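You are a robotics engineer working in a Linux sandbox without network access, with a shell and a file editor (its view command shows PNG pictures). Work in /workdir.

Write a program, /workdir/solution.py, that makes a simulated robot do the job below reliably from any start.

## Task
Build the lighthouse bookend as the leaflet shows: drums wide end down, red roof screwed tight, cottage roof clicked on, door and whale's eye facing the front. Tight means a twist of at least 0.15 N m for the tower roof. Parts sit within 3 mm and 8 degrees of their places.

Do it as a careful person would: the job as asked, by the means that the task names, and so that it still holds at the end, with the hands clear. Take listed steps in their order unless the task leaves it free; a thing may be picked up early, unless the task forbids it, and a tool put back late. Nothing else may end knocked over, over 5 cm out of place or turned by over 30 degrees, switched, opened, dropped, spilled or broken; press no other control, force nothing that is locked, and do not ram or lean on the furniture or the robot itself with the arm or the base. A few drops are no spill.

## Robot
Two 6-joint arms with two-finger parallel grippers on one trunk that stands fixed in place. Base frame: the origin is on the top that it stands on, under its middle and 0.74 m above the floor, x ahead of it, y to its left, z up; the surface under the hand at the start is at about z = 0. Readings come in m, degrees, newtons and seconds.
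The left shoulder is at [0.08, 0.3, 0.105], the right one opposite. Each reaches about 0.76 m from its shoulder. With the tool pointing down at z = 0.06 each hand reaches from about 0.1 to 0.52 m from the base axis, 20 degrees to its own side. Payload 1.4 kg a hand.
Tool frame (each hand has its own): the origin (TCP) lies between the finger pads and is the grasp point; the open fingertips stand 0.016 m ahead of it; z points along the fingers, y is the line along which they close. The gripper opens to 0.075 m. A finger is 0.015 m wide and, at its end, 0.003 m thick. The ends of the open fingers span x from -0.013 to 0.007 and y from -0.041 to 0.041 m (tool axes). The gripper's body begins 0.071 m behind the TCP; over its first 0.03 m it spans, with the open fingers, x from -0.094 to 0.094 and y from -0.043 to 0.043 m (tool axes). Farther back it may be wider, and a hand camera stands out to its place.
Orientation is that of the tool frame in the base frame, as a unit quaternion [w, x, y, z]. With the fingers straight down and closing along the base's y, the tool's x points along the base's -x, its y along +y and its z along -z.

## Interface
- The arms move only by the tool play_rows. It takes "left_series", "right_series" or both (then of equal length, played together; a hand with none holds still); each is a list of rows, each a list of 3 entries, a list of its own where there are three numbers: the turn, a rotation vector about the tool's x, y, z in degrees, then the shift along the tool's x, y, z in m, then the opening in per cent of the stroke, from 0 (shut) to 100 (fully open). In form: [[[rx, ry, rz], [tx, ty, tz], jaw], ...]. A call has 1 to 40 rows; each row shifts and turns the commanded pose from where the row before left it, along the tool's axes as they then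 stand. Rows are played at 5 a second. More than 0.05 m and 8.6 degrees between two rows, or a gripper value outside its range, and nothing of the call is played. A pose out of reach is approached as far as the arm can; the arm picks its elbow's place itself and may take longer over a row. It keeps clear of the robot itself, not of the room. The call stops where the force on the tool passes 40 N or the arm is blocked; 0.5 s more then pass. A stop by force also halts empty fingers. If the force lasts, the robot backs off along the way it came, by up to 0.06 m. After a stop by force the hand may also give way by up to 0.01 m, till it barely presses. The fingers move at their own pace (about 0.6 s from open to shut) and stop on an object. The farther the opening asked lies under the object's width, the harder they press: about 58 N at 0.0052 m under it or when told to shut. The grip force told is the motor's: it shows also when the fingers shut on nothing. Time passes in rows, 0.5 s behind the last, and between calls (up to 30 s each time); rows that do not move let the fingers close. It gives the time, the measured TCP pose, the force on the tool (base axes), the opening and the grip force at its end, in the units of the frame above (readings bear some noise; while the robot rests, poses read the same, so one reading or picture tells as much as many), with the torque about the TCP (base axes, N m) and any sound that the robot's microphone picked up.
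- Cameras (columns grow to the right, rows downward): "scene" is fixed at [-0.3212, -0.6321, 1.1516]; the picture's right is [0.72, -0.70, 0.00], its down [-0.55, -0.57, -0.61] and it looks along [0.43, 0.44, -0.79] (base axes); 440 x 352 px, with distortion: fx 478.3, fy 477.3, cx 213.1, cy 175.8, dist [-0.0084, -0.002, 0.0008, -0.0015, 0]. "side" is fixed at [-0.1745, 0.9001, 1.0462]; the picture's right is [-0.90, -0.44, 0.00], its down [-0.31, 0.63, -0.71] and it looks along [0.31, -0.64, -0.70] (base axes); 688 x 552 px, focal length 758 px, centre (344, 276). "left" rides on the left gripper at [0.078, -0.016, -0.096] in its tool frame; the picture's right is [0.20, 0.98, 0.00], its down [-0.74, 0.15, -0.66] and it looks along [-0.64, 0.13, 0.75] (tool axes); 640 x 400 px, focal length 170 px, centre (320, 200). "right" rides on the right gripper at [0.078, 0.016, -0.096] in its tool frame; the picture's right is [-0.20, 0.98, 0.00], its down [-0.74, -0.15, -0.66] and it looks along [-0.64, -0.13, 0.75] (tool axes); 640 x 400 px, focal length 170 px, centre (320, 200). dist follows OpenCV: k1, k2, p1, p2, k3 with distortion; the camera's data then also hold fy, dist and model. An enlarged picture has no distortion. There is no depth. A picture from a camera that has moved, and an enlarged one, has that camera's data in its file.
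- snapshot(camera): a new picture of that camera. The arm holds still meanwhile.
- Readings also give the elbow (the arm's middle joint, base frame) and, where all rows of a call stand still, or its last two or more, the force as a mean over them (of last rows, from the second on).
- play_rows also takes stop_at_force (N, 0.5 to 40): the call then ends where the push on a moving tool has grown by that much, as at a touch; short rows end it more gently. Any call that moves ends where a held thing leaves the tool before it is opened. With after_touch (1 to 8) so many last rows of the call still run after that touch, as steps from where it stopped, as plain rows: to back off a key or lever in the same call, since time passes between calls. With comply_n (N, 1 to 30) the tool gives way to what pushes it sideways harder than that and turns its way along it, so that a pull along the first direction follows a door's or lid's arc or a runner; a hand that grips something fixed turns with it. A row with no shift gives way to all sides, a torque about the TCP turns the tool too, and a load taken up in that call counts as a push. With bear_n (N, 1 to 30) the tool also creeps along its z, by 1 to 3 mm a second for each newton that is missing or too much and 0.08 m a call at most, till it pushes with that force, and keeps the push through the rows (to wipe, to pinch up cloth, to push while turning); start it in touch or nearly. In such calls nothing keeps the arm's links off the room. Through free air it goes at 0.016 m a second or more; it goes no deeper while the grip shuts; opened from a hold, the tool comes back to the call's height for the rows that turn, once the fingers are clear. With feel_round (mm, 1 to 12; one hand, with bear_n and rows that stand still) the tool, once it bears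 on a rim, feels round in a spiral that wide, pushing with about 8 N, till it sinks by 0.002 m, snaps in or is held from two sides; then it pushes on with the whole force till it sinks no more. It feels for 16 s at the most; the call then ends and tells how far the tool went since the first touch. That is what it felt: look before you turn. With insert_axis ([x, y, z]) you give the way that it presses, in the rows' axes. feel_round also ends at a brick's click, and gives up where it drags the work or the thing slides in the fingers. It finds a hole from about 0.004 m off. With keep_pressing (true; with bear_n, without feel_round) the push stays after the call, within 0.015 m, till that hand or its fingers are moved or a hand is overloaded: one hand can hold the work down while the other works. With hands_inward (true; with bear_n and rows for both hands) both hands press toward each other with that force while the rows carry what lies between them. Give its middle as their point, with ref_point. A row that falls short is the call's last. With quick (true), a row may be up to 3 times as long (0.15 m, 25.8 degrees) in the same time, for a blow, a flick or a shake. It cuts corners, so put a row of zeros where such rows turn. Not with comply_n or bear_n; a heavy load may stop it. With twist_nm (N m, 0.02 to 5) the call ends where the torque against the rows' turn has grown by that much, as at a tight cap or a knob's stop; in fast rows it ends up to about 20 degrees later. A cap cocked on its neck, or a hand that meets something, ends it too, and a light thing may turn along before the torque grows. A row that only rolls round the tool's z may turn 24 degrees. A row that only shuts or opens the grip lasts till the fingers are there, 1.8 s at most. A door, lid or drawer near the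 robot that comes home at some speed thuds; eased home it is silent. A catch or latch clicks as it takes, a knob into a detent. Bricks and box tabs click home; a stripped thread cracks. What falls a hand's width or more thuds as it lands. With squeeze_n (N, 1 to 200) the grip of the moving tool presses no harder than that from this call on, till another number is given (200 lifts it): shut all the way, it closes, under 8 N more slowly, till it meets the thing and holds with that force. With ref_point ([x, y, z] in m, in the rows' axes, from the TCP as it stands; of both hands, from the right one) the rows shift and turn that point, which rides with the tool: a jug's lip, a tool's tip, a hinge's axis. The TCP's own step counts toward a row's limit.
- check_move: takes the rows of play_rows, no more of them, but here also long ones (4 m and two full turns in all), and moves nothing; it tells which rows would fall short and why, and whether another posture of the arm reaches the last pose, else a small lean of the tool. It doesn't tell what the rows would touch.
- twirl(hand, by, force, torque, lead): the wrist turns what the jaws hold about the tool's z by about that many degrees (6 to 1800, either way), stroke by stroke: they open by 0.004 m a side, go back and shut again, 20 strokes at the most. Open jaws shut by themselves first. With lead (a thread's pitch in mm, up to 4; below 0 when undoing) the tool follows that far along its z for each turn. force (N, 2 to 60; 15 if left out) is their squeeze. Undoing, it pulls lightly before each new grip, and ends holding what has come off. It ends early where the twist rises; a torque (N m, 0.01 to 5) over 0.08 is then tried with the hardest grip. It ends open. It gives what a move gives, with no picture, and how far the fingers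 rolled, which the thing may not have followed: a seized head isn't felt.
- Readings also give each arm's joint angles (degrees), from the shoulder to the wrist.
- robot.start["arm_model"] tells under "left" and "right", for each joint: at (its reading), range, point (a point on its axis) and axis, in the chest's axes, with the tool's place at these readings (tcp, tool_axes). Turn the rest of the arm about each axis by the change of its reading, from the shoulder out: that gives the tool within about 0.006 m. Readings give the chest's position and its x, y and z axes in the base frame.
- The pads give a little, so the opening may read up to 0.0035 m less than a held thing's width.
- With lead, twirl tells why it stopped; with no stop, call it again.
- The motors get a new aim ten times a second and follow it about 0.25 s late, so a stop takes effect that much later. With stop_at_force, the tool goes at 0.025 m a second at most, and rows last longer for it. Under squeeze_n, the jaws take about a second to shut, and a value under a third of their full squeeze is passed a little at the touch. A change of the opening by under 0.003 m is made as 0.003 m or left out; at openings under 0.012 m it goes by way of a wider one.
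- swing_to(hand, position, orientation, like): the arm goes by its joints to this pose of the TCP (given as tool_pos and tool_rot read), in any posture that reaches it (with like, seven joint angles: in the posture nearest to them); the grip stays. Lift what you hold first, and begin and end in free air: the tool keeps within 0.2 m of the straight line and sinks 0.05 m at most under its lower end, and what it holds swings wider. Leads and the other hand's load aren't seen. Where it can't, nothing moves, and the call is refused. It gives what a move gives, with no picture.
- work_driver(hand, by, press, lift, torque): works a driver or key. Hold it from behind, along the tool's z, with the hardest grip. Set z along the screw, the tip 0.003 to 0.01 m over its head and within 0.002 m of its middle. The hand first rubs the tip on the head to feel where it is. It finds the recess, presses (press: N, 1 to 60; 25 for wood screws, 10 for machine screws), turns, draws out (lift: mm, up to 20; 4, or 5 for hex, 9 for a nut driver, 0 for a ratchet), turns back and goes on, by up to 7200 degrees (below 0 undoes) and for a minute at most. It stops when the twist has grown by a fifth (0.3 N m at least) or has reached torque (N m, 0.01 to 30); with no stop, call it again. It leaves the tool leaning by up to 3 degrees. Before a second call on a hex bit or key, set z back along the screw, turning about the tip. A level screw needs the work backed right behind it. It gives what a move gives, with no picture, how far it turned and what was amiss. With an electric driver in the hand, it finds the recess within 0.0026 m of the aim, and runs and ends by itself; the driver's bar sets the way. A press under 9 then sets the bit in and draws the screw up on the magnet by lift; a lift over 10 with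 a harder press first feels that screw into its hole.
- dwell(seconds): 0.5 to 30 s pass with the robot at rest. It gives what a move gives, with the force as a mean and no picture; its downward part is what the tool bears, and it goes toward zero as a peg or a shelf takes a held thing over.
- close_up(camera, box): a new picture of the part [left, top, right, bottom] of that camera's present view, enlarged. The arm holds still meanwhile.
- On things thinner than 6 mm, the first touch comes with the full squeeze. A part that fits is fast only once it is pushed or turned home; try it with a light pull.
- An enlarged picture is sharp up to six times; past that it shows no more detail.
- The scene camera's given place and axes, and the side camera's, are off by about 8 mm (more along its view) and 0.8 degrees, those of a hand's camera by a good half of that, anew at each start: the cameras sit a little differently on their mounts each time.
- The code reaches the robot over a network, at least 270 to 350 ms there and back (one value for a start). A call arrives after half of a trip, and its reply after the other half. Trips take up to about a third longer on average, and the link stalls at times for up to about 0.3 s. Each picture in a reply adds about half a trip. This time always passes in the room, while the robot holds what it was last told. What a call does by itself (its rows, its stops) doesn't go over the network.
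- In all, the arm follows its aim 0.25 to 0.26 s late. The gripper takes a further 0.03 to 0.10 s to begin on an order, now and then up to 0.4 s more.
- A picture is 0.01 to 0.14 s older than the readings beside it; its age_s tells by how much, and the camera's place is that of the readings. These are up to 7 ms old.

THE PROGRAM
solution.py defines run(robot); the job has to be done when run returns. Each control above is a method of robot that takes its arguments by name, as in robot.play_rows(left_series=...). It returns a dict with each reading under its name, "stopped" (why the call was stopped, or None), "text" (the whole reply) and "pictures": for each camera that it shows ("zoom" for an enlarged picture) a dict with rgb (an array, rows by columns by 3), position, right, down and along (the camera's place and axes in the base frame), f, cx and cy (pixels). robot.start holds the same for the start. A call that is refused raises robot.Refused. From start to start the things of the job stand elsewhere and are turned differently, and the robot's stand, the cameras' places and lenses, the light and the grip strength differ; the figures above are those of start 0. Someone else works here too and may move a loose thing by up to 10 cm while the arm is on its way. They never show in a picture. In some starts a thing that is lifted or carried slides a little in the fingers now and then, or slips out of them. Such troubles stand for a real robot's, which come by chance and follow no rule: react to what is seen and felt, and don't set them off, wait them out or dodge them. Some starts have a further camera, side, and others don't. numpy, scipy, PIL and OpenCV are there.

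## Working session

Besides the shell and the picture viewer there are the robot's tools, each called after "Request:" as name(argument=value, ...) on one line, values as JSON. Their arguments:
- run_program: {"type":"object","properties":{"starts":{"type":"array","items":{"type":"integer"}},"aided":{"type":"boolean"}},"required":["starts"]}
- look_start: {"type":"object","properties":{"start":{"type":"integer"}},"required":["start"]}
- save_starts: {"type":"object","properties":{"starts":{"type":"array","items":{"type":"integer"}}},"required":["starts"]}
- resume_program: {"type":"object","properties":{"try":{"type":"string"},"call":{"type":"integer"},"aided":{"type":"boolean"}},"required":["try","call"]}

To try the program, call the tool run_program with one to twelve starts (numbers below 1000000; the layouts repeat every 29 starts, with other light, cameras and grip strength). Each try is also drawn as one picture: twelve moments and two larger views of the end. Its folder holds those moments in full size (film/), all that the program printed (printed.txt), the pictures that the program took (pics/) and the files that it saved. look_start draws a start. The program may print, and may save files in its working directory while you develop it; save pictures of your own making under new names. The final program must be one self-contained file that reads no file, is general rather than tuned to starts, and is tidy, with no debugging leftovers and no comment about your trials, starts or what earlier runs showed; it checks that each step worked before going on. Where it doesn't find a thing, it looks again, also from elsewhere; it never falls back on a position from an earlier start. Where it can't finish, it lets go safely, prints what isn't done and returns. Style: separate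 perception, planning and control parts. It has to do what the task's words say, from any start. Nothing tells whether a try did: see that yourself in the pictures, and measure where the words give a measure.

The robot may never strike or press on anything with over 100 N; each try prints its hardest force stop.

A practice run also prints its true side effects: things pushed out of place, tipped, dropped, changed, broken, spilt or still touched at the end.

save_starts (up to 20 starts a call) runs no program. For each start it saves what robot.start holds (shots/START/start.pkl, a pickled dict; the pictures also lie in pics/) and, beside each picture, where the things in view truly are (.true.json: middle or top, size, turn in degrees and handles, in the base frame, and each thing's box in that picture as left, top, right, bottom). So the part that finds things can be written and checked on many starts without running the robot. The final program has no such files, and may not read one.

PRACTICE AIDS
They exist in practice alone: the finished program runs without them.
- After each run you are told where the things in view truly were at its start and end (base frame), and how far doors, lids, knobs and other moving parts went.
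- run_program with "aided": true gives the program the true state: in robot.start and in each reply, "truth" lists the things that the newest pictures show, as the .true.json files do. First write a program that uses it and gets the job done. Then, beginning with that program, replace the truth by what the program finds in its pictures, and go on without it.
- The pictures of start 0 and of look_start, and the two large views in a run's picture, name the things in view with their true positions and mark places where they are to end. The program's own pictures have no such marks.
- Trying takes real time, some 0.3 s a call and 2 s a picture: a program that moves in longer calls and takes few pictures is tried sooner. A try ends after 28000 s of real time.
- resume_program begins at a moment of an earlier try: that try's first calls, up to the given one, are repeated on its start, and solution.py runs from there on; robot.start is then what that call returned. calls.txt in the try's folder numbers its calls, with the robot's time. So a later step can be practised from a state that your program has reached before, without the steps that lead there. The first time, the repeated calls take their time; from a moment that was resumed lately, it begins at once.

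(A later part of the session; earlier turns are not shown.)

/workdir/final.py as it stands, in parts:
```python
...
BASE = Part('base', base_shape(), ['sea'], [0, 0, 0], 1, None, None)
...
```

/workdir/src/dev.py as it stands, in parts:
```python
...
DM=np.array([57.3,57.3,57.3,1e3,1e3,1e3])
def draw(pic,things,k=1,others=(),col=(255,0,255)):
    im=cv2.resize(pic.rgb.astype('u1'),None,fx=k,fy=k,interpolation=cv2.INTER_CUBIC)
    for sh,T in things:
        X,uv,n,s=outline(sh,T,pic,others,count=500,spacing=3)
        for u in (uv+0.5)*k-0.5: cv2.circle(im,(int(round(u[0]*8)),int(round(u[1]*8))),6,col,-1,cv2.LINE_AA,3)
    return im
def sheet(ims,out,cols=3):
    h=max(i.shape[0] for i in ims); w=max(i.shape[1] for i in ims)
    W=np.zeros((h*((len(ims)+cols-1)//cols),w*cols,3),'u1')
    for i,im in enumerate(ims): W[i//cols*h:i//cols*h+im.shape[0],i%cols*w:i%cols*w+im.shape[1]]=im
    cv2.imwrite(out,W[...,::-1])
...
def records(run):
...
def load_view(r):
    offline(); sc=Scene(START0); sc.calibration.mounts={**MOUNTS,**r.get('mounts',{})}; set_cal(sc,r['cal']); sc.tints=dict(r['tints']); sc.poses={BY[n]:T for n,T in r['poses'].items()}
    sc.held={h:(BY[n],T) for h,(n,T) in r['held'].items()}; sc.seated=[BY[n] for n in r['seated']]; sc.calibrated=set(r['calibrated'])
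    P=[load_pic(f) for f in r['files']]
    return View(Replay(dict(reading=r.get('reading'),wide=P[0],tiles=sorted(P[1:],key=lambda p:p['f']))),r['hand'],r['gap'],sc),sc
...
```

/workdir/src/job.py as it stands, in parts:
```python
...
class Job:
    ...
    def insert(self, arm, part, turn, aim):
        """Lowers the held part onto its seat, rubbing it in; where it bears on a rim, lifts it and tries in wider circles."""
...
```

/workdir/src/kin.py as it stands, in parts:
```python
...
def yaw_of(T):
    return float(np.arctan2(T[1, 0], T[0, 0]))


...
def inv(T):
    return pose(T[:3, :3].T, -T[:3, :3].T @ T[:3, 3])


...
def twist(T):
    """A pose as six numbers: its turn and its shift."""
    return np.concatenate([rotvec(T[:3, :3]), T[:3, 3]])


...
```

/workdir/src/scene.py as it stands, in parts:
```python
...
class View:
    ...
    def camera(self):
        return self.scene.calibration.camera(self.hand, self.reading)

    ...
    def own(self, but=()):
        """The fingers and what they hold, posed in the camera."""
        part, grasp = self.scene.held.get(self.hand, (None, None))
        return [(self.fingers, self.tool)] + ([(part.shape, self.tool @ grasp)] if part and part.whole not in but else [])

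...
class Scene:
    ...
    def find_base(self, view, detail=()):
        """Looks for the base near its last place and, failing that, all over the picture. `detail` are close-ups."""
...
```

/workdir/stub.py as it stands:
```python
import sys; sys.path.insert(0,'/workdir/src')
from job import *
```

```bash
cd /workdir
ls runs/057_start1161 runs/057_start1161/pics | head -30; sed -n 95,260p runs/057_start1161/calls.txt | cut -c1-90 | awk 'NR%3==0'; cat src/log.py; cat src/dev.py | sed -n 1,96p
```

```text
runs/057_start1161:
calls.txt
film
film.png
pics
printed.txt
solution.py

runs/057_start1161/pics:
000_left.json
000_left.png
000_right.json
000_right.png
000_scene.json
000_scene.png
000_side.json
000_side.png
008_left.json
008_left.png
010_zoom.json
010_zoom.png
011_zoom.json
011_zoom.png
012_zoom.json
012_zoom.png
013_zoom.json
013_zoom.png
014_zoom.json
014_zoom.png
015_zoom.json
97 131.3 s check_move
100 136.9 s close_up
103 139.1 s close_up
106 141.6 s close_up
109 149.8 s check_move
112 152.8 s close_up
115 155.0 s close_up
118 157.6 s close_up
121 159.7 s close_up
124 167.2 s check_move
127 170.3 s close_up
130 172.4 s close_up
133 180.2 s check_move
136 183.2 s close_up
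139 185.3 s close_up
142 187.7 s close_up
145 195.6 s check_move
148 198.6 s close_up
151 200.8 s close_up
154 203.4 s close_up
157 206.2 s close_up
160 214.7 s check_move
163 217.7 s close_up
166 219.9 s close_up
169 222.3 s close_up
172 224.8 s close_up
175 233.6 s check_move
178 236.6 s close_up
181 238.9 s close_up
184 241.5 s close_up
187 243.8 s close_up
190 252.2 s check_move
193 255.2 s close_up
196 257.5 s close_up
199 260.2 s close_up
202 262.7 s close_up
205 271.5 s check_move
208 274.4 s close_up
211 276.7 s close_up
214 279.4 s close_up
217 281.8 s close_up
220 290.6 s check_move
223 293.7 s close_up
226 295.8 s close_up
229 298.3 s close_up
232 300.9 s close_up
235 310.1 s check_move
238 313.1 s close_up
241 315.4 s close_up
244 317.8 s close_up
247 320.5 s close_up
250 329.2 s check_move
import numpy as np, cv2, time, pickle
from kin import inv
np.set_printoptions(precision=2,suppress=True,linewidth=220)
class L: last=0; robot=None; n=0; t=0.0; truth={}; calls=0; text=''; pics=0
def log(*a):
    with open('log.txt','a') as f: print('%4d %6.1f'%(L.calls,L.t),*[('%.2f'%x if isinstance(x,float) else x) for x in a],file=f)
def mm(T):
    from kin import twist
    d=twist(T); return '[%s deg | %s mm]'%(' '.join('%.1f'%v for v in np.degrees(d[:3])),' '.join('%.1f'%v for v in d[3:]*1e3))
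def keep(name,pic,things,others=()):
    from dev import draw
    L.n+=1; cv2.imwrite('d%03d_%s.jpg'%(L.n,name.replace(' ','_')),draw(pic,things,1,others)[...,::-1],[1,88])
class Spy:
    def __init__(s,robot): s.r=robot; s.start=robot.start; s.Refused=robot.Refused; L.truth={x['name']:x for x in robot.start.get('truth',[])}
    def __getattr__(s,n):
        def f(**k):
            r=getattr(s.r,n)(**k); L.calls+=1; L.pics+=n in('snapshot','close_up'); L.t=r.get('t',L.t); L.text=r.get('text','')
            for x in r.get('truth',[]) or []: L.truth[x['name']]=x
            if r.get('heard'): log('  HEARD',r['heard'])
            return r
        return f

def record(view,gap):
    sc=view.scene
    with open('views.pkl','ab') as f: pickle.dump(dict(pic=L.pics-1,call=L.calls,hand=view.hand,gap=gap,reading=view.reading,mounts=sc.calibration.mounts,cal=(sc.calibration.state,sc.calibration.covariance),tints=sc.tints,poses={p.name:T for p,T in sc.poses.items()},held={h:(p.name,T) for h,(p,T) in sc.held.items()},seated=[p.name for p in sc.seated],calibrated=sc.calibrated,truth=L.truth,**({'votes':sc.ground.votes.astype('f4')} if not sc.held and L.calls-L.last>25 and not setattr(L,'last',L.calls) else {})),f)
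def tru(name):
    t=L.truth.get({'base':'bookend base','whale':'toy whale','cottage':'toy cottage'}.get(name,name))
    return '' if not t else 'true %s %s'%(t['centre'],t.get('yaw'))

def extra(r):
    return {k:v for k,v in r.items() if not k.startswith(('left_','right_','chest')) and k not in('t','text','pictures','truth') and v is not None and 'joints allow' not in k and 'stop' not in k}

def check_mount(view,arm):
    from kin import inv
    if getattr(L,'mounts',0): log('  mount',view.hand,mm(inv(arm.reading)@view.reading))

def sighting(view,part,fit):
    t=L.truth.get({'base':'bookend base','whale':'toy whale','cottage':'toy cottage'}.get(part.name,part.name))
    with open('sight.pkl','ab') as f: pickle.dump(dict(call=L.calls,hand=view.hand,reading=view.reading,part=part.name,T=fit.T,info=fit.information,q=fit.quality,true=t,mount=inv(view.tool),held=view.hand in view.scene.held,cam=view.camera),f)
from plan import *
import pickle,glob,json,time
np.set_printoptions(precision=2,suppress=True,linewidth=200)
DM=np.array([57.3,57.3,57.3,1e3,1e3,1e3])
def draw(pic,things,k=1,others=(),col=(255,0,255)):
    im=cv2.resize(pic.rgb.astype('u1'),None,fx=k,fy=k,interpolation=cv2.INTER_CUBIC)
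    for sh,T in things:
        X,uv,n,s=outline(sh,T,pic,others,count=500,spacing=3)
        for u in (uv+0.5)*k-0.5: cv2.circle(im,(int(round(u[0]*8)),int(round(u[1]*8))),6,col,-1,cv2.LINE_AA,3)
    return im
def sheet(ims,out,cols=3):
    h=max(i.shape[0] for i in ims); w=max(i.shape[1] for i in ims)
    W=np.zeros((h*((len(ims)+cols-1)//cols),w*cols,3),'u1')
    for i,im in enumerate(ims): W[i//cols*h:i//cols*h+im.shape[0],i%cols*w:i%cols*w+im.shape[1]]=im
    cv2.imwrite(out,W[...,::-1])
def unpack(p):
    p=dict(p); p['rgb']=cv2.imdecode(p['rgb'],1); return p
def truth_of(s):
    return {x['name']:x for x in json.load(open(glob.glob(f'/workdir/shots/{s%29}/pics/*scene.true.json')[0]))['things']}
SURVEYS=[29,32,34,37,40,44,47,48,50,52,56]
def survey(s):
    log=pickle.load(open(f'/workdir/runs/011_start{s}/survey.pkl','rb'))
    for L in log: L['wide']=unpack(L['wide']); L['tiles']=[unpack(t) for t in L['tiles']]
    return log
NAMES={'base':'bookend base','whale':'toy whale','cottage':'toy cottage'}
def true_pose(TR,part):
    t=TR[NAMES.get(part.name,part.name)]
    T=upright(*t['centre'][:2],t['foot_top_z'][0],np.radians(t['yaw']))
    return T@pose(None,[-.0024,0,0]) if part is WHALE else T
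def camera_mount(hand):
    side = 1 if hand == 'left' else -1
    axes = [[0.2028 * side, -0.7385, -0.643], [0.9792, 0.153 * side, 0.1331 * side], [0, -0.6566, 0.7542]]
    return pose(Rotation.from_matrix(axes).as_matrix(), [0.078, -0.016 * side, -0.0957])
MOUNTS={h:camera_mount(h) for h in HANDS}
def start_of(s): return pickle.load(open(f'/workdir/shots/{int(s)%29}/start.pkl','rb'))
START0=start_of(0)
class Replay:
    """offline stand-in for the robot's cameras"""
    n=0
    def __init__(s,L): s.L=L
    def snapshot(s,camera): return {'pictures':{camera:s.L['wide']}}
    def close_up(s,camera,box):
        Replay.n+=1; w=s.L['wide']; k=min(640/(box[2]-box[0]),max([3.0]+[t['f']/w['f'] for t in s.L['tiles']])); W,H=int((box[2]-box[0])*k),int((box[3]-box[1])*k); f=w['f']*k; cx=(w['cx']-box[0])*k; cy=(w['cy']-box[1])*k
        out=np.zeros((H,W,3),'u1')
        for t in [w]+s.L['tiles']:
            a=f/t['f']; M=np.array([[a,0,cx-.5-a*(t['cx']-.5)],[0,a,cy-.5-a*(t['cy']-.5)]])
            g=1 if t is w else np.mean(w['rgb'][max(0,int(w['cy']-t['cy']*w['f']/t['f'])):,max(0,int(w['cx']-t['cx']*w['f']/t['f'])):][:int(400*w['f']/t['f']),:int(640*w['f']/t['f'])])/t['rgb'].mean()
            cv2.warpAffine(np.clip(t['rgb']*g,0,255).astype('u1'),M,(W,H),out,cv2.INTER_LINEAR,cv2.BORDER_TRANSPARENT)
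        return {'pictures':{'zoom':dict(rgb=out,f=f,cx=cx,cy=cy)}}

def true_scene(s):
    TR=truth_of(s); sc=Scene(START0); sc.poses={p:true_pose(TR,p) for p in [BASE]+PARTS}; sc.calibrated=set(HANDS)
    v=sc.ground.votes; v[0]=1
    for n,t in TR.items():
        if 'tray' in n or 'leaflet' in n:
            T=upright(*t['centre'][:2],0,np.radians(t.get('yaw',0))); L=apply(inv(T),at_height(GROUND,0.0)); d=np.maximum(np.abs(L[...,0])-t['size'][0]/2,np.abs(L[...,1])-t['size'][1]/2)
            v[:,d<0]=np.array([0,0,1.])[:,None]
            if 'tray' in n: v[:,d<-.008]=np.array([0,1.,0])[:,None]
    return sc

import scene as _scene, log as _log, os
BY={p.name:p for p in [BASE]+PARTS}
def offline():
    _scene.record=lambda *a:None; _scene.log=lambda *a:None; _scene.keep=lambda *a:None; _scene.check_mount=lambda *a:None; _scene.sighting=lambda *a:None
def records(run):
    run=f'/workdir/runs/{run}'; out=[]
    files=[f for f in sorted(glob.glob(run+'/pics/*.png'),key=lambda f:int(os.path.basename(f).split('_')[0])) if not os.path.basename(f).startswith('000')]
    with open(run+'/views.pkl','rb') as f:
        while True:
            try: out.append(pickle.load(f))
            except EOFError: break
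    for a,b in zip(out,out[1:]+[dict(pic=len(files))]): a['files']=files[a['pic']:b['pic']]
    return out
def load_pic(f):
    d=json.load(open(f[:-3]+'json')); d['rgb']=cv2.imread(f)[...,::-1]; return d
def set_cal(sc,cal):
    st,C=cal; c=sc.calibration
    if len(st)==27:
        idx=np.r_[0:6,9:15,15:21,24:30,30:33]; c.state[idx]=st; c.covariance[:]=np.eye(33)*1e-8; c.covariance[np.ix_(idx,idx)]=C
        for h in HANDS: c.state[c.OWN[h]][6:9]-=c.errors(h)[1]
    else: c.state,c.covariance=st,C
def load_view(r):
    offline(); sc=Scene(START0); sc.calibration.mounts={**MOUNTS,**r.get('mounts',{})}; set_cal(sc,r['cal']); sc.tints=dict(r['tints']); sc.poses={BY[n]:T for n,T in r['poses'].items()}
    sc.held={h:(BY[n],T) for h,(n,T) in r['held'].items()}; sc.seated=[BY[n] for n in r['seated']]; sc.calibrated=set(r['calibrated'])
    P=[load_pic(f) for f in r['files']]
    return View(Replay(dict(reading=r.get('reading'),wide=P[0],tiles=sorted(P[1:],key=lambda p:p['f']))),r['hand'],r['gap'],sc),sc
def at_call(run,call):
    return load_view([r for r in records(run) if r['call']<=call][-1])
def scene_of(r,run):
    sc=Scene(start_of(run.split('start')[1])); sc.calibration.mounts.update(r.get('mounts',{})); set_cal(sc,r['cal']); sc.tints=dict(r['tints']); sc.poses={BY[n]:T for n,T in r['poses'].items()}
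    sc.held={h:(BY[n],T) for h,(n,T) in r['held'].items()}; sc.seated=[BY[n] for n in r['seated']]; sc.calibrated=set(r['calibrated']); return sc
def scene_at(run,call):
    R=records(run); sc=scene_of([r for r in R if r['call']>call][0],run)
    V=[x['votes'] for x in R if 'votes' in x and x['call']<=call+30]
    if V: sc.ground.votes=V[-1].astype(float)
    return sc
```

View /workdir/runs/057_start1161/film.png

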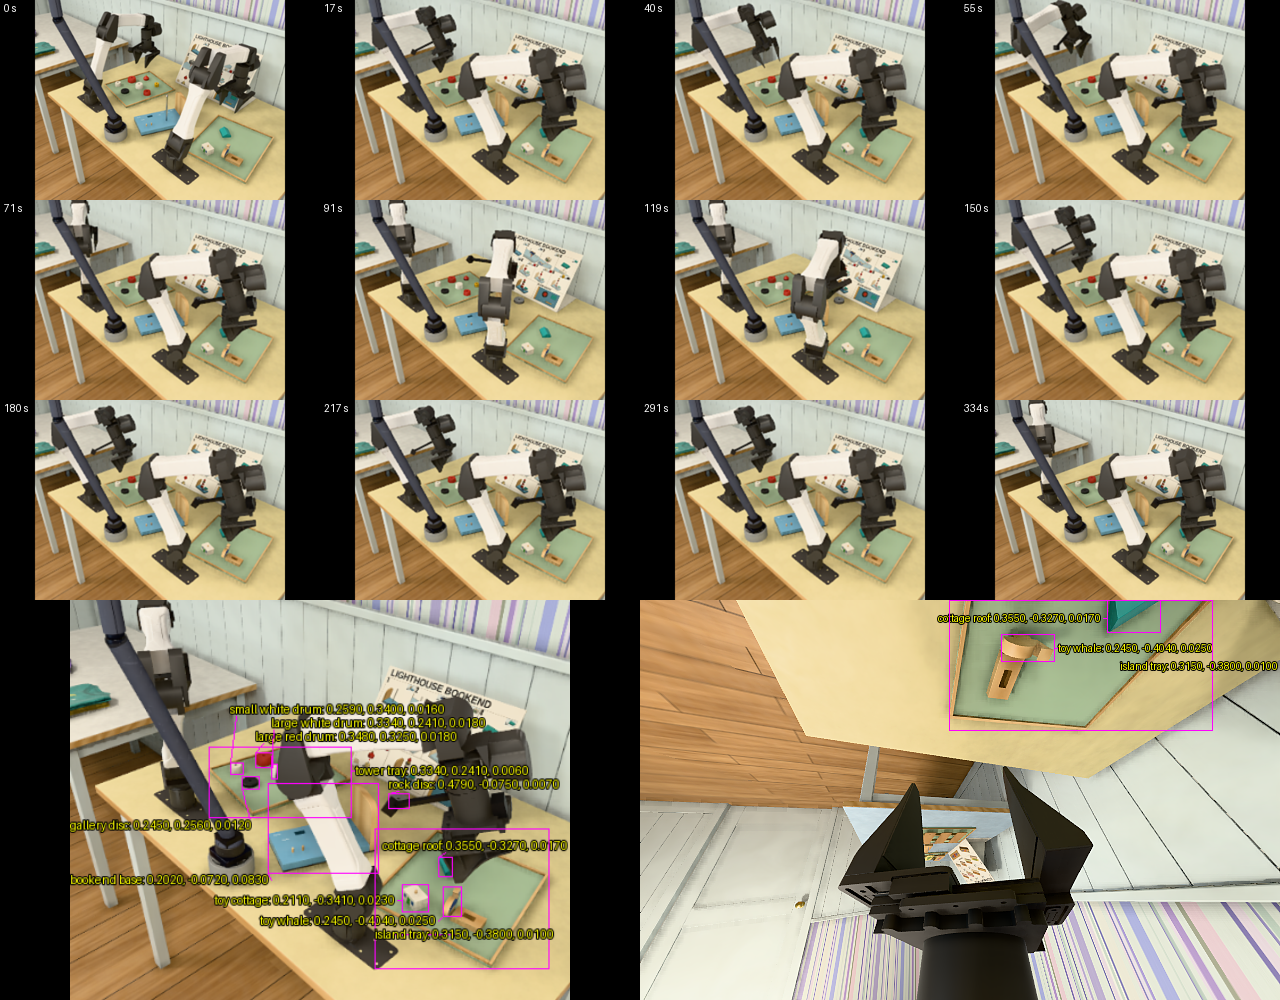

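```bash
cd /workdir && cp stub.py solution.py && cat t_surv2.py
```

```text
"""replays the recorded surveys with the present part finder"""
import sys; sys.path.insert(0,'src')
from dev import *
import multiprocessing as mp
def one(run):
    s=int(run.split('start')[1]); TR=truth_of(s); offline(); Replay.n=0; t0=time.time()
    if run[:3]=='011': Ls=[(L,L['h']) for L in [survey(s)[i] for i in (0,2,1,3,4,5,7,6,8,9)]]; sc=Scene(start_of(s))
    else:
        end=[int(l.split()[0]) for l in open(f'runs/{run}/log.txt') if ' found ' in l][0]; Ls=[]; sc=Scene(start_of(s))
        for r in records(run):
            if r['call']<=end: P=[load_pic(f) for f in r['files']]; Ls.append((dict(wide=P[0],tiles=sorted(P[1:],key=lambda p:p['f'])),r['hand'])); sc.calibration.mounts.update(r['mounts'])
    done=set()
    for L,h in Ls:
        v=View(Replay(L),h,.075,sc)
        if h not in done and sc.calibrate_fingers(v): done.add(h)
        sc.find_base(v)
        if h in sc.calibrated: sc.find_parts(v,PARTS); sc.ground.see(v)
    o=[]
    for p in PARTS:
        if p not in sc.poses: o.append(p.name+' MISSING'); continue
        T=true_pose(TR,p); e=np.linalg.norm(sc.poses[p][:2,3]-T[:2,3])*1e3; a=np.degrees(yaw_of(inv(T)@sc.poses[p])*p.turns); a=(a+180)%360-180
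        o.append('%.0f'%e+('/%.0f°'%a if p.turns else '')+'(%.2f%s)'%(sc.merit.get(p,0),'?'*(p in sc.unsure))+'!!'*int(e>30 or abs(a)>30))
    return run+' %dz %.0fs '%(Replay.n,time.time()-t0)+' '.join(o)
runs=[os.path.basename(d) for d in sorted(glob.glob('runs/0*')) if any(os.path.basename(d).startswith(a) for a in sys.argv[1:]) and (os.path.exists(d+'/views.pkl') or os.path.exists(d+'/survey.pkl'))]
with mp.Pool(2) as p:
    for l in p.imap(one,runs): print(l.replace('(0.','(.'),flush=True)
```

Request:
run_program(starts=[1161], aided=true)

```text
start 1161: the program ran to its end; ended at 338 s after 233 calls; force stops 0; side effects: none; picture: runs/058_start1161/film.png
truly, at the start (base frame, m): bookend base middle [0.202, -0.072, 0.083], turned 157.0 degrees; rock disc middle [0.479, -0.075, 0.007], turned -76.0 degrees; large red drum middle [0.348, 0.325, 0.018], turned -100.0 degrees; large white drum middle [0.334, 0.241, 0.018], turned -100.0 degrees; small red drum middle [0.319, 0.157, 0.016], turned -100.0 degrees; small white drum middle [0.259, 0.34, 0.016], turned -100.0 degrees; gallery disc middle [0.245, 0.256, 0.012], turned -100.0 degrees; lantern drum middle [0.415, 0.183, 0.016], turned -100.0 degrees; toy cottage middle [0.211, -0.341, 0.023], turned -107.0 degrees; toy whale middle [0.245, -0.404, 0.025], turned 13.0 degrees; tower roof middle [0.424, 0.284, 0.022], turned 66.0 degrees; cottage roof middle [0.355, -0.327, 0.017], turned -128.0 degrees; tower tray middle [0.334, 0.241, 0.006], turned -100.0 degrees; island tray middle [0.315, -0.38, 0.01], turned -81.0 degrees; lighthouse bookend leaflet middle [0.631, -0.058, 0.133], turned -90.0 degrees
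truly, at the end (base frame, m): bookend base middle [0.202, -0.072, 0.083], turned 157.0 degrees; rock disc middle [0.479, -0.075, 0.007], turned -76.0 degrees; large red drum middle [0.348, 0.325, 0.018], turned -100.0 degrees; large white drum middle [0.334, 0.241, 0.018], turned -100.0 degrees; small red drum middle [0.319, 0.157, 0.016], turned -100.0 degrees; small white drum middle [0.259, 0.34, 0.016], turned -100.0 degrees; gallery disc middle [0.245, 0.256, 0.012], turned -100.0 degrees; lantern drum middle [0.415, 0.183, 0.016], turned -100.0 degrees; toy cottage middle [0.211, -0.341, 0.023], turned -107.0 degrees; toy whale middle [0.245, -0.404, 0.025], turned 13.0 degrees; tower roof middle [0.424, 0.284, 0.022], turned 66.0 degrees; cottage roof middle [0.355, -0.327, 0.017], turned -128.0 degrees; island tray middle [0.315, -0.38, 0.01], turned -81.0 degrees; tower tray middle [0.334, 0.241, 0.006], turned -100.0 degrees
Setback: the whale cannot be reached
Setback: the whale cannot be reached
Setback: the whale cannot be reached
Setback: the whale cannot be reached
Setback: the whale cannot be reached
Setback: the whale cannot be reached
Setback: the whale cannot be reached
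Setback: the whale cannot be reached
Setback: the whale cannot be reached
Setback: the whale cannot be reached
Setback: the whale cannot be reached
Setback: the whale cannot be reached
Stopped: a step has failed too often
Not done: the whale is not in place; the cottage is not in place; the cottage roof is not in place; the rock disc is not in place; the large red drum is not in place; the large white drum is not in place; the small red drum is not in place; the small white drum is not in place; the gallery disc is not in place; the lantern drum is not in place; the tower roof is not in place; the tower roof is not tight
```

```bash
cd /workdir && W=170 ./lg 058_start1161 0 150; python - <<'EOF'
import sys; sys.path.insert(0,'src')
from dev import *
for r in records('058_start1161')[:16]:
    w=r['poses'].get('whale')
    print(r['call'],r['hand'],len(r['files']),None if w is None else (w[:3,3],round(np.degrees(yaw_of(w)))))
EOF
```

```text
 8 16.2 base put anew False
 8 16.2 survey left True 0.97 [0. 0.02 0.15 0.66 0.3 0.15] [ 3.54 -0.99 -0.2 ]
 26 33.5 survey left True 0.96 [ 0. -0.02 0.1 0.64 0.35 -0.07] [ 3.21 -0.97 -0.3 ]
 40 46.2 survey left True 0.98 [-0.03 -0.17 -0. 0.94 0.79 -2.45] [ 3.69 -0.29 -1.12]
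 49 56.3 survey left True 0.96 [-0.04 0.12 0.17 0.5 0.3 -2.32] [2.91 1.08 0.13]
 57 65.7 survey left True 0.00 [-0.04 0.12 0.17 0.5 0.3 -2.32] [2.91 1.08 0.13]
 68 78.0 survey right True 0.50 [0. 0. 0. 0. 0. 0.] [0. 0. 0.]
 72 85.6 survey right True 0.48 [0. 0. 0. 0. 0. 0.] [0. 0. 0.]
 76 94.5 survey right True 0.41 [0. 0. 0. 0. 0. 0.] [0. 0. 0.]
 80 101.0 survey right True 0.33 [0. 0. 0. 0. 0. 0.] [0. 0. 0.]
 84 106.4 survey right True 0.48 [0. 0. 0. 0. 0. 0.] [0. 0. 0.]
 88 113.0 survey right True 0.50 [0. 0. 0. 0. 0. 0.] [0. 0. 0.]
 89 119.1 found [0.49 0.56 0. 0.53 0.6 0.45 0.64 0.55 0.54 0.55 0.71] 0
 89 119.1 CLEAR whale [ 0.25 -0.43 0. ] None true [0.245, -0.404, 0.025] 13.0
 89 119.1 SETBACK the whale cannot be reached
 89 119.1 HUNT whale [ 0.25 -0.43 0. ]
 93 131.2 survey left True 0.97 [-0.02 0.13 0.2 0.53 0.39 -2.44] [3.14 0.79 0. ]
 96 131.2 forms whale 0.73 [0.92 0.28 0.3 ]
 99 131.2 forms whale 0.49 [0.45 0.32 0.37]
 102 131.2 forms whale 0.45 [0.19 0.12 0.13]
 103 131.2 near whale 0.07 0.23 [-0.0 -0.2 0.1 deg | -0.2 -0.1 0.1 mm]
 103 131.2 SEAT whale 0.97 0.03 [-0.0 -0.2 0.1 deg | -0.2 -0.1 0.1 mm] true [0.245, -0.404, 0.025] 13.0
 103 131.2 CLEAR whale [ 0.25 -0.43 0. ] None true [0.245, -0.404, 0.025] 13.0
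 103 131.2 SETBACK the whale cannot be reached
 103 131.2 HUNT whale [ 0.25 -0.43 0. ]
 107 150.6 survey left True 0.98 [-0.01 0.15 0.21 0.53 0.48 -2.54] [3.25 0.57 0. ]
 110 150.6 forms whale 0.73 [0.91 0.33 0.3 ]
 113 150.6 forms whale 0.49 [0.48 0.36 0.36]
 116 150.6 forms whale 0.45 [0.19 0.12 0.13]
 117 150.6 near whale 0.08 0.25 [-0.1 -0.2 0.2 deg | -0.3 -0.1 0.1 mm]
 117 150.6 SEAT whale 0.98 0.04 [-0.1 -0.2 0.2 deg | -0.3 -0.1 0.1 mm] true [0.245, -0.404, 0.025] 13.0
 117 150.6 CLEAR whale [ 0.25 -0.43 0. ] None true [0.245, -0.404, 0.025] 13.0
 117 150.6 SETBACK the whale cannot be reached
 117 150.6 HUNT whale [ 0.25 -0.43 0. ]
 121 170.1 survey left True 0.97 [-0.01 0.16 0.23 0.53 0.54 -2.62] [3.32 0.41 0.02]
 124 170.1 forms whale 0.72 [0.94 0.3 0.35]
 127 170.1 forms whale 0.49 [0.44 0.19 0.26]
 130 170.1 forms whale 0.45 [0.22 0.09 0.14]
 131 170.1 near whale 0.07 0.23 [0.1 -0.4 0.0 deg | -0.4 -0.1 0.1 mm]
 131 170.1 SEAT whale 0.97 0.04 [0.1 -0.4 0.0 deg | -0.4 -0.1 0.1 mm] true [0.245, -0.404, 0.025] 13.0
 131 170.1 CLEAR whale [ 0.25 -0.42 0. ] None true [0.245, -0.404, 0.025] 13.0
 131 170.1 SETBACK the whale cannot be reached
 131 170.1 HUNT whale [ 0.25 -0.42 0. ]
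 135 189.9 survey left True 0.97 [-0. 0.17 0.24 0.53 0.59 -2.68] [3.37 0.3 0.05]
 138 189.9 forms whale 0.73 [0.91 0.24 0.29]
 141 189.9 forms whale 0.49 [0.48 0.34 0.33]
 144 189.9 forms whale 0.45 [0.18 0. 0.12]
 145 189.9 near whale 0.05 0.22 [-0.0 -0.4 0.1 deg | -0.3 -0.1 0.1 mm]
 145 189.9 SEAT whale 0.97 0.02 [-0.0 -0.4 0.1 deg | -0.3 -0.1 0.1 mm] true [0.245, -0.404, 0.025] 13.0
 145 189.9 CLEAR whale [ 0.25 -0.42 0. ] None true [0.245, -0.404, 0.025] 13.0
 145 189.9 SETBACK the whale cannot be reached
 145 189.9 HUNT whale [ 0.25 -0.42 0. ]
 149 209.4 survey left True 0.97 [ 0. 0.18 0.24 0.54 0.63 -2.73] [3.4 0.21 0.06]
6 left 18 None
25 left 12 (array([ 0.22, -0.42,  0.  ]), 9)
38 left 9 (array([ 0.22, -0.42,  0.  ]), 10)
48 left 7 (array([ 0.25, -0.42,  0.  ]), 12)
56 left 7 (array([ 0.25, -0.43,  0.  ]), 12)
65 right 4 (array([ 0.25, -0.43,  0.  ]), 12)
70 right 3 (array([ 0.25, -0.43,  0.  ]), 12)
74 right 3 (array([ 0.25, -0.43,  0.  ]), 12)
78 right 3 (array([ 0.25, -0.43,  0.  ]), 12)
82 right 3 (array([ 0.25, -0.43,  0.  ]), 12)
86 right 3 (array([ 0.25, -0.43,  0.  ]), 12)
92 left 12 None
106 left 12 None
120 left 12 None
134 left 12 None
148 left 12 None
```

```bash
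cd /workdir && cat src/vis.py && cat > /tmp/a.py <<'EOF'
import sys; sys.path.insert(0,'src')
from dev import *
ims=[]
for r in records('058_start1161')[4:11]:
    v,sc=load_view(r)
    if r['hand']=='right':
        sc.find_base(v); f=v.basefit
        print(r['call'],f.quality,f.found,f.match,f.colour,f.count,sc.tints, twist(inv(sc.poses[BASE])@v.camera@f.T)*DM)
        ims.append(draw(v.wide,[(BASE.shape,f.T)],1,v.own()))
sheet(ims,'/tmp/m.png',2)
EOF
python /tmp/a.py
```

```text
from shapes import *
from scipy.ndimage import gaussian_filter1d

# Each material's shade in light and in one or two kinds of shadow, and last its spread: log red/green and log blue/green
# against the table's, and log brightness.
SHADES = {
    'table': [(0.0, 0.0, 5.35), (0.03, -0.10, 4.3), (0.03, 0.045, 0.25)],
    'tray': [(-0.2, 0.105, 5.25), (-0.19, 0.06, 4.2), (0.035, 0.04, 0.25)],
    'wood': [(0.115, -0.03, 5.35), (0.2, -0.38, 4.15), (0.05, -0.05, 4.3), (0.035, 0.08, 0.25)],
    'sea': [(-0.42, 0.45, 5.15), (-0.5, 0.38, 4.1), (0.09, 0.055, 0.3)],
    'red': [(0.7, 0.12, 4.8), (1.1, -0.2, 3.9), (0.22, 0.22, 0.4)],
    'white': [(-0.05, 0.24, 5.6), (-0.03, 0.15, 4.75), (-0.06, 0.26, 4.8), (0.03, 0.045, 0.18)],
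    'grey': [(-0.09, 0.31, 5.0), (-0.05, 0.17, 4.05), (-0.12, 0.35, 4.0), (0.035, 0.045, 0.2)],
    'black': [(-0.05, 0.33, 3.9), (0.03, -0.3, 3.4), (-0.05, 0.3, 3.4), (0.08, 0.11, 0.32)],
    'yellow': [(0.14, -0.7, 4.9), (0.17, -1.7, 4.2), (0.07, 0.2, 0.35)],
    'teal': [(-0.55, 0.27, 5.1), (-1.6, 0.26, 4.2), (0.15, 0.055, 0.45)],
    'navy': [(-0.4, 0.62, 4.3), (-1.2, 0.88, 4.2), (0.15, 0.11, 0.4)],
    'green': [(-0.7, -0.3, 4.4), (-1.2, -0.65, 4.1), (0.25, 0.2, 0.4)]}
SHADE_LOW, SHADE_STEP, SHADE_BINS = np.array([-1.8, -1.9, 3.0]), np.array([0.02, 0.02, 0.1]), np.array([165, 150, 28])


def shade(rgb):
    x = np.log(rgb + 15)
    return np.stack([x[..., 0] - x[..., 1], x[..., 2] - x[..., 1], x.mean(-1)], -1)


@lru_cache(maxsize=None)
def likeness_table():
    """How like each material each shade is, from 0 to 255."""
    grid = (np.indices(SHADE_BINS).reshape(3, -1).T * SHADE_STEP + SHADE_LOW).astype(np.float32)
    distance = np.zeros((len(MATERIALS), len(grid)), np.float32)
    for name, (light, *shadows, sigma) in SHADES.items():
        offset = (grid - light) / sigma
        distance[MAT[name]] = np.min([np.square(offset - np.clip(offset @ run / (run @ run), 0, 1)[:, None] * run).sum(1)
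                                      for run in np.subtract(shadows, light) / sigma], 0)
    nearest = np.minimum(distance[1:-1].min(0), 5)
    return (255 * np.exp(-np.maximum(distance - nearest, 0) / 6)).astype(np.uint8)


def table_tint(rgb):
    """The table's hue in this camera: the one that, with a tray's beside it, covers most of the picture."""
    hue = shade(cv2.blur(rgb, (3, 3)))[::2, ::2, :2].reshape(-1, 2)
    counts = np.histogram2d(*hue.T, bins=100, range=[(-0.505, 0.495), (-0.805, 0.195)])[0]
    counts = np.sqrt(cv2.GaussianBlur(counts, (0, 0), 1.2))
    score = (counts * (0.2 * counts.max() + np.roll(counts, (20, -10), (0, 1))))[42:73, 32:72]
    i, j = np.unravel_index(score.argmax(), score.shape)
    return np.array([-0.08 + 0.01 * i, -0.48 + 0.01 * j, 0.0])


class Picture:
    def __init__(self, rgb, f, centre, tint):
        self.rgb, self.f, self.c, self.tint = np.ascontiguousarray(rgb, np.float32), f, np.asarray(centre, float), tint
        self.size = np.array(rgb.shape[1::-1])

    def project(self, X):
        return X[..., :2] / np.maximum(X[..., 2:], 1e-4) * self.f + self.c

    def rays(self, uv):
        return unit(np.concatenate([(uv - self.c) / self.f, np.ones(uv.shape[:-1] + (1,))], -1))

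    def inside(self, uv, border=0):
        return ((uv >= border) & (uv <= self.size - 1 - border)).all(-1)

    def sample(self, uv):
        flat = np.clip(uv, -1e4, 1e4).astype(np.float32).reshape(-1, 1, 2)
        out = [cv2.remap(self.rgb, part[..., 0], part[..., 1], cv2.INTER_LINEAR, borderMode=cv2.BORDER_REPLICATE)
               for part in np.split(flat, np.arange(30000, len(flat), 30000)) if len(part)]
        return (np.concatenate(out) if out else np.zeros(0)).reshape(uv.shape[:-1] + (3,))

    def shades(self, rgb):
        bins = np.clip(np.rint((shade(rgb) - self.tint - SHADE_LOW) / SHADE_STEP), 0, SHADE_BINS - 1).astype(int)
        return np.ravel_multi_index(np.moveaxis(bins, -1, 0), SHADE_BINS)

    def likeness(self, uv, *materials):
        """How like any one of the materials the picture is at these places, from 0 to 1."""
        shades = self.shades((self.sample(uv - 0.5) + self.sample(uv + 0.5)) / 2)
        return np.max([likeness_table()[MAT[name], shades] for name in materials], 0) / 255

    def piece(self, corner, size, scale):
        """A part of the picture at a smaller scale."""
        smooth = cv2.GaussianBlur(self.rgb, (0, 0), 0.45 / scale)
        warp = np.array([[scale, 0, -corner[0] * scale], [0, scale, -corner[1] * scale]])
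        rgb = cv2.warpAffine(smooth, warp, tuple(np.ceil(size * scale).astype(int).tolist()), borderMode=cv2.BORDER_REPLICATE)
        return Picture(rgb, self.f * scale, (self.c - corner) * scale, self.tint)

    def cover(self, things, grow=1):
        """Where these shapes, posed in the camera, lie in the picture."""
        mask = np.zeros(self.rgb.shape[:2], np.uint8)
        for shape, T in things:
            for solid in shape.solids:
                seen = apply(T, solid.points)
                if seen[:, 2].max() > 0.01:
                    seen[:, 2] = np.maximum(seen[:, 2], 0.01)
                    cv2.fillConvexPoly(mask, cv2.convexHull(np.rint(self.project(seen)).astype(np.int32)), 1)
        return cv2.dilate(mask, np.ones((2 * grow + 1, 2 * grow + 1))) > 0

    def open_at(self, uv, cover):
        at = np.clip(np.rint(uv), 0, self.size - 1).astype(int)
        return self.inside(uv) & ~cover[at[..., 1], at[..., 0]]


def across(normal):
    return normal @ np.array([[0.0, 1], [-1, 0]])


def outline(shape, T, picture, others=(), count=400, spacing=3.0):
    """Points on the shape's visible edges: place, pixel, normal in the picture and the materials on both sides."""
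    E, eye = shape.edges, inv(T)[:3, 3]
    view = unit(eye - E[:, :3])
    first, second = (view * E[:, 6:9]).sum(1), (view * E[:, 9:12]).sum(1)
    shown = np.where(E[:, 12] > 0, np.maximum(first, second) > 0.02, (first > 0) != (second > 0))
    E, owner = E[shown], shape.owner[shown]
    cuts = np.ceil(np.linalg.norm(E[:, 3:6] - E[:, :3], axis=1) / 0.004).astype(int)
    edge = np.repeat(np.arange(len(E)), cuts)
    step = (E[edge, 3:6] - E[edge, :3]) / cuts[edge, None]
    start = E[edge, :3] + step * (np.arange(len(edge)) - np.repeat(np.cumsum(cuts) - cuts, cuts))[:, None]
    a, b = apply(T, start), apply(T, start + step)
    ua, ub = picture.project(a), picture.project(b)
    length = np.linalg.norm(ub - ua, axis=1) * (a[:, 2] > 0.01) * (b[:, 2] > 0.01) * picture.inside((ua + ub) / 2, 3)
    run = np.cumsum(length)
    total = run[-1] if len(run) else 0.0
    at = np.arange(0.5, total, max(spacing, total / count))
    k = np.searchsorted(run, at)
    X = start[k] + step[k] * (1 - (run[k] - at) / length[k])[:, None]
    seen = apply(T, X)
    uv, far = picture.project(seen), np.linalg.norm(seen, axis=1)
    normal = across(unit(ub[k] - ua[k]))
    keep = picture.inside(uv, 3) & (shape.cast(T, unit(seen), owner[edge[k]])[0] > far - 0.0004)
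    sides, faces, depths = [], [], []
    for sign in (-1, 1):
        rays = picture.rays(uv + sign * 2.0 * normal)
        depth, material, face = shape.cast(T, rays)
        if others:
            behind, stuff = cast_all(others, rays)
            material = np.where(behind < depth, stuff, material)
            keep &= cast_all(others, picture.rays(uv + sign * 4.0 * normal))[0] > far - 0.002
        sides.append(material)
        faces.append(face)
        depths.append(np.minimum(depth, 9.0))
    same = (sides[0] == sides[1]) & ((faces[0] * faces[1]).sum(1) > 0.9) & (np.abs(depths[0] - depths[1]) < 0.004)
    keep &= ~same & (np.minimum(*depths) < 9.0)
    return X[keep], uv[keep], normal[keep], np.stack(sides, 1)[keep]


def interior(shape, T, picture, others=(), count=18):
    """A grid of pixels on the shape's visible, painted faces, and the material at each."""
    corners = np.clip(picture.project(apply(T, shape.points)), 0, picture.size - 1)
    uv = np.stack(np.meshgrid(*np.linspace(corners.min(0), corners.max(0), count).T), -1).reshape(-1, 2)
    depth, material, _ = shape.cast(T, picture.rays(uv))
    keep = (depth < cast_all(others, picture.rays(uv))[0]) & (material != MAT['plain'])
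    return uv[keep], material[keep]


def colour_agreement(shape, T, picture, others=()):
    uv, material = interior(shape, T, picture, others)
    return float(np.mean(likeness_table()[material, picture.shades(picture.sample(uv))]) / 255) if len(uv) else 0.0


def edge_mark(slope, brightness):
    contrast = slope / (brightness + 25)
    return contrast ** 2 / (contrast ** 2 + 0.03 ** 2)


def edge_maps(picture):
    """How well an edge is marked at each pixel, for eight bearings of its normal."""
    gx, gy = (cv2.Sobel(picture.rgb, cv2.CV_32F, *d) / 16 for d in ((1, 0), (0, 1)))
    return np.array([edge_mark(np.linalg.norm(gx * np.cos(a) + gy * np.sin(a), axis=2), picture.rgb.max(2))
                     for a in np.arange(8) * np.pi / 8])


def bearing(normal):
    return np.rint(np.arctan2(normal[:, 1], normal[:, 0]) / np.pi * 8).astype(int) % 8


def find_edges(picture, uv, normal, sides, reach):
    """Offset of the likeliest edge along each normal, how well it is marked, and that with its colours weighed in."""
    step, reach = max(0.5, np.median(reach) / 24), reach[:, None]
    n = int(np.ceil(reach.max() / step)) + int(np.ceil(3.0 / step)) + 2
    t = np.arange(-n, n + 1) * step
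    line = uv[:, None] + t[None, :, None] * normal[:, None]
    colour = sum(picture.sample(line + k * across(normal)[:, None]) for k in (-1.2, 0, 1.2)) / 3
    slope = np.linalg.norm(gaussian_filter1d(colour, max(0.9 / step, 0.8), axis=1, order=1), axis=2) / step
    smooth = gaussian_filter1d(colour, 1.0 / step, axis=1)
    peak = (slope >= np.roll(slope, 1, 1)) & (slope > np.roll(slope, -1, 1)) & (np.abs(t) <= reach) & picture.inside(line, 1)
    mark = edge_mark(slope, smooth.max(2)) * peak
    weight, shades, gap = mark.copy(), picture.shades(smooth), max(1, int(round(2.5 / step)))
    for own, other, shift in ((sides[:, :1], sides[:, 1:], gap), (sides[:, 1:], sides[:, :1], -gap)):
        beside = np.roll(shades, shift, 1)
        weight *= np.where(own == MAT['any'], 1 - 0.6 / 255 * likeness_table()[other, beside] * (other != MAT['plain']),
                           0.15 + 0.85 / 255 * likeness_table()[own, beside])
    best = (weight * np.exp(-(t / reach) ** 2)).argmax(1).clip(1, 2 * n - 1)
    row = np.arange(len(uv))
    before, here, after = (slope[row, best + k] for k in (-1, 0, 1))
    shift = 0.5 * (before - after) / np.minimum(before - 2 * here + after, -1e-6)
    return t[best] + shift.clip(-0.5, 0.5) * step, mark[row, best], weight[row, best]


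def spread(*sigmas):
    return np.diag(np.square(sigmas))


class Fit:
    """A shape's pose in the camera, what the edges tell of it, and how well edges and colours agree (0 to 1)."""

    def __init__(self, T, information=np.zeros((6, 6)), found=0.0, colour=0.0, count=0):
        self.T, self.information, self.found, self.colour, self.count = T, information, found, colour, count
        self.sure, self.part = True, None
        self.quality = found * min(1.0, colour / 0.7) * min(1.0, count / 40)
        self.match = found * min(1.0, colour / 0.35) * min(1.0, count / 40)


def fit_shape(shape, T0, covariance, pictures, reach, others=(), start=None, finish=0.0):
    """Moves the shape from T0 (known with this covariance) onto the edges within `reach` metres of it."""
    prior, T, fine = np.linalg.inv(covariance), T0 if start is None else start, 0
    while fine < 2 and reach >= finish:
        marks = []
        for picture in pictures:
            X, uv, normal, sides = outline(shape, T, picture, others, count=300)
            if len(X) > 5:
                depth = apply(T, X)[:, 2]
                pixels = np.clip(reach * picture.f / np.maximum(depth, 0.4 * np.median(depth)), 2.5, 70)
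                offset, mark, weight = find_edges(picture, uv, normal, sides, pixels)
                marks.append((picture, X, normal, uv + offset[:, None] * normal, mark, weight, pixels))
        if not marks:
            return Fit(T)
        for shrink in (1.0, 0.6, 0.4, 0.25, 0.2, 0.2):
            information, pull, hits = np.zeros((6, 6)), np.zeros(6), []
            for picture, X, normal, goal, mark, weight, pixels in marks:
                seen = apply(T, X)
                miss = ((goal - picture.project(seen)) * normal).sum(1)
                gain = normal * picture.f / seen[:, 2:]
                gain = np.column_stack([gain, -(gain * seen[:, :2]).sum(1) / seen[:, 2]]) @ T[:3, :3]
                J = np.hstack([np.cross(X, gain), gain])
                grain = np.maximum(1.0, 0.0002 * picture.f / seen[:, 2])
                scale = np.maximum(0.6 * grain, pixels * shrink * 0.5)
                w = weight / (1 + (miss / scale) ** 2) ** 2 / (np.maximum(grain, scale) ** 2 * max(1.0, len(X) / 100))
                information += J.T @ (J * w[:, None])
                pull += J.T @ (w * miss)
                hits.append((np.abs(miss) < 1.2 * grain) & (mark > 0.25))
            T = nudge(T, np.linalg.solve(information + prior, pull - prior @ twist(inv(T0) @ T)))
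        fine += max(np.median(m[-1]) for m in marks) <= 2.5
        reach *= 0.5
    hits = np.concatenate(hits)
    return Fit(T, information, float(hits.mean()), colour_agreement(shape, T, marks[0][0], others), len(hits))


def slide(T, point, picture, shift, normal):
    """The pose moved square to `normal` so that its `point` shifts by so many pixels."""
    seen = apply(T, point)
    ray = picture.rays(picture.project(seen) + shift)
    return pose(T[:3, :3], T[:3, 3] + ray * np.clip((seen @ normal) / (ray @ normal), 0.02, 1.5) - seen)


def search(shape, poses, picture, reach, normal, others=()):
    """Slides each pose by up to `reach` metres to where edges and colours match best. Gives them best first."""
    middle = (shape.points.min(0) + shape.points.max(0)) / 2
    seen = np.vstack([apply(T, shape.points) for T in poses])
    corners = np.clip(picture.project(seen), -0.3 * picture.size, 1.3 * picture.size)
    pixels = reach * picture.f / max(np.median(seen[:, 2]), 0.05)
    scale = min(1.0, 70 / max(np.ptp(corners, axis=0).max(), pixels, 1.0))
    n = int(np.ceil(pixels * scale))
    corner = corners.min(0) - (n + 6) / scale
    small = picture.piece(corner, np.ptp(corners, axis=0) + 2 * (n + 6) / scale, scale)
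    grid = np.stack(np.meshgrid(*map(np.arange, small.size)), -1)
    hidden = small.cover(others) | ~picture.inside(grid / scale + corner)
    shades = small.shades(small.rgb)
    paints = sorted({solid.material for solid in shape.solids} - {MAT['plain']})
    colours = {m: np.where(hidden, 0.4, likeness_table()[m, shades] / 255) for m in paints}
    own = np.max(list(colours.values()), 0)
    edges = np.where(hidden, 0.3, edge_maps(small))

    def mean(maps, uv):
        at = np.clip(np.rint(uv), n, small.size - n - 1).astype(int)
        return sum(m[v - n:v + n + 1, u - n:u + n + 1] for m, (u, v) in zip(maps, at)) / max(len(at), 1)

    results, offsets = [], np.arange(-n, n + 1)
    for T in poses:
        _, uv, facing, sides = outline(shape, T, small, count=90, spacing=1.5)
        inner, material = interior(shape, T, small, count=12)
        if len(uv) < 8 or len(inner) < 4:
            continue
        outer = np.vstack([(uv + sign * 3 * facing)[sides[:, k] == MAT['any']] for k, sign in enumerate((-1, 1))])
        score = (mean([colours[m] for m in material], inner) + mean([edges[b] for b in bearing(facing)], uv)
                 - 0.4 * mean([own] * len(outer), outer) - 0.03 * (offsets[:, None] ** 2 + offsets ** 2) / n ** 2)
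        v, u = np.unravel_index(score.argmax(), score.shape)
        results.append((score[v, u], slide(T, middle, small, np.array([u - n, v - n]), normal)))
    return [T for _, T in sorted(results, key=lambda result: -result[0])]


def comb(shape, poses, shifts, picture, others=()):
    """Shifts each pose by that one of `shifts` (in the camera) which puts most of its outline on edges. Best first."""
    small = picture.piece(np.zeros(2), picture.size, 0.6)
    edges, results = edge_maps(small), []
    for T in poses:
        X, _, facing, _ = outline(shape, T, small, others, count=160, spacing=1.5)
        if len(X) > 8:
            at = np.clip(np.rint(small.project(apply(T, X) + shifts[:, None])), 0, small.size - 1).astype(int)
            score = edges[bearing(facing), at[..., 1], at[..., 0]].mean(1)
            results.append((score.max(), pose(None, shifts[score.argmax()]) @ T))
    return [T for _, T in sorted(results, key=lambda result: -result[0])]
65 0.5097801060909485 0.9354838709677419 0.9354838709677419 0.38145614835081315 217 {'left': array([ 0.09, -0.33,  0.  ]), 'right': array([ 0.14, -0.37,  0.  ])} [  1.48   0.78  -0.38 -13.83   0.35  -9.19]
70 0.48672539191115044 0.9479166666666666 0.9479166666666666 0.3594279817190034 192 {'left': array([ 0.09, -0.33,  0.  ]), 'right': array([ 0.14, -0.37,  0.  ])} [ 1.51  0.24 -0.72 -9.81  5.99 -4.96]
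74 0.40380237029088684 0.9162790697674419 0.8076047405817737 0.3084886128364389 215 {'left': array([ 0.09, -0.33,  0.  ]), 'right': array([ 0.14, -0.37,  0.  ])} [  0.13   0.93  -0.43 -14.21   0.76   1.42]
78 0.3316024265456671 0.5555555555555556 0.5555555555555556 0.41781905744754044 180 {'left': array([ 0.09, -0.33,  0.  ]), 'right': array([ 0.14, -0.37,  0.  ])} [  0.79   1.1   -0.66 -17.06  -1.5   -0.75]
82 0.4796051754034948 0.9758454106280193 0.9592103508069896 0.34403361344537814 207 {'left': array([ 0.09, -0.33,  0.  ]), 'right': array([ 0.14, -0.37,  0.  ])} [ 1.75  0.35 -0.7  -7.74  8.32 -6.93]
86 0.486420838628515 0.9170506912442397 0.9170506912442397 0.37129309240035885 217 {'left': array([ 0.09, -0.33,  0.  ]), 'right': array([ 0.14, -0.37,  0.  ])} [ 1.94  0.04 -0.7  -7.6   6.95 -6.46]
```

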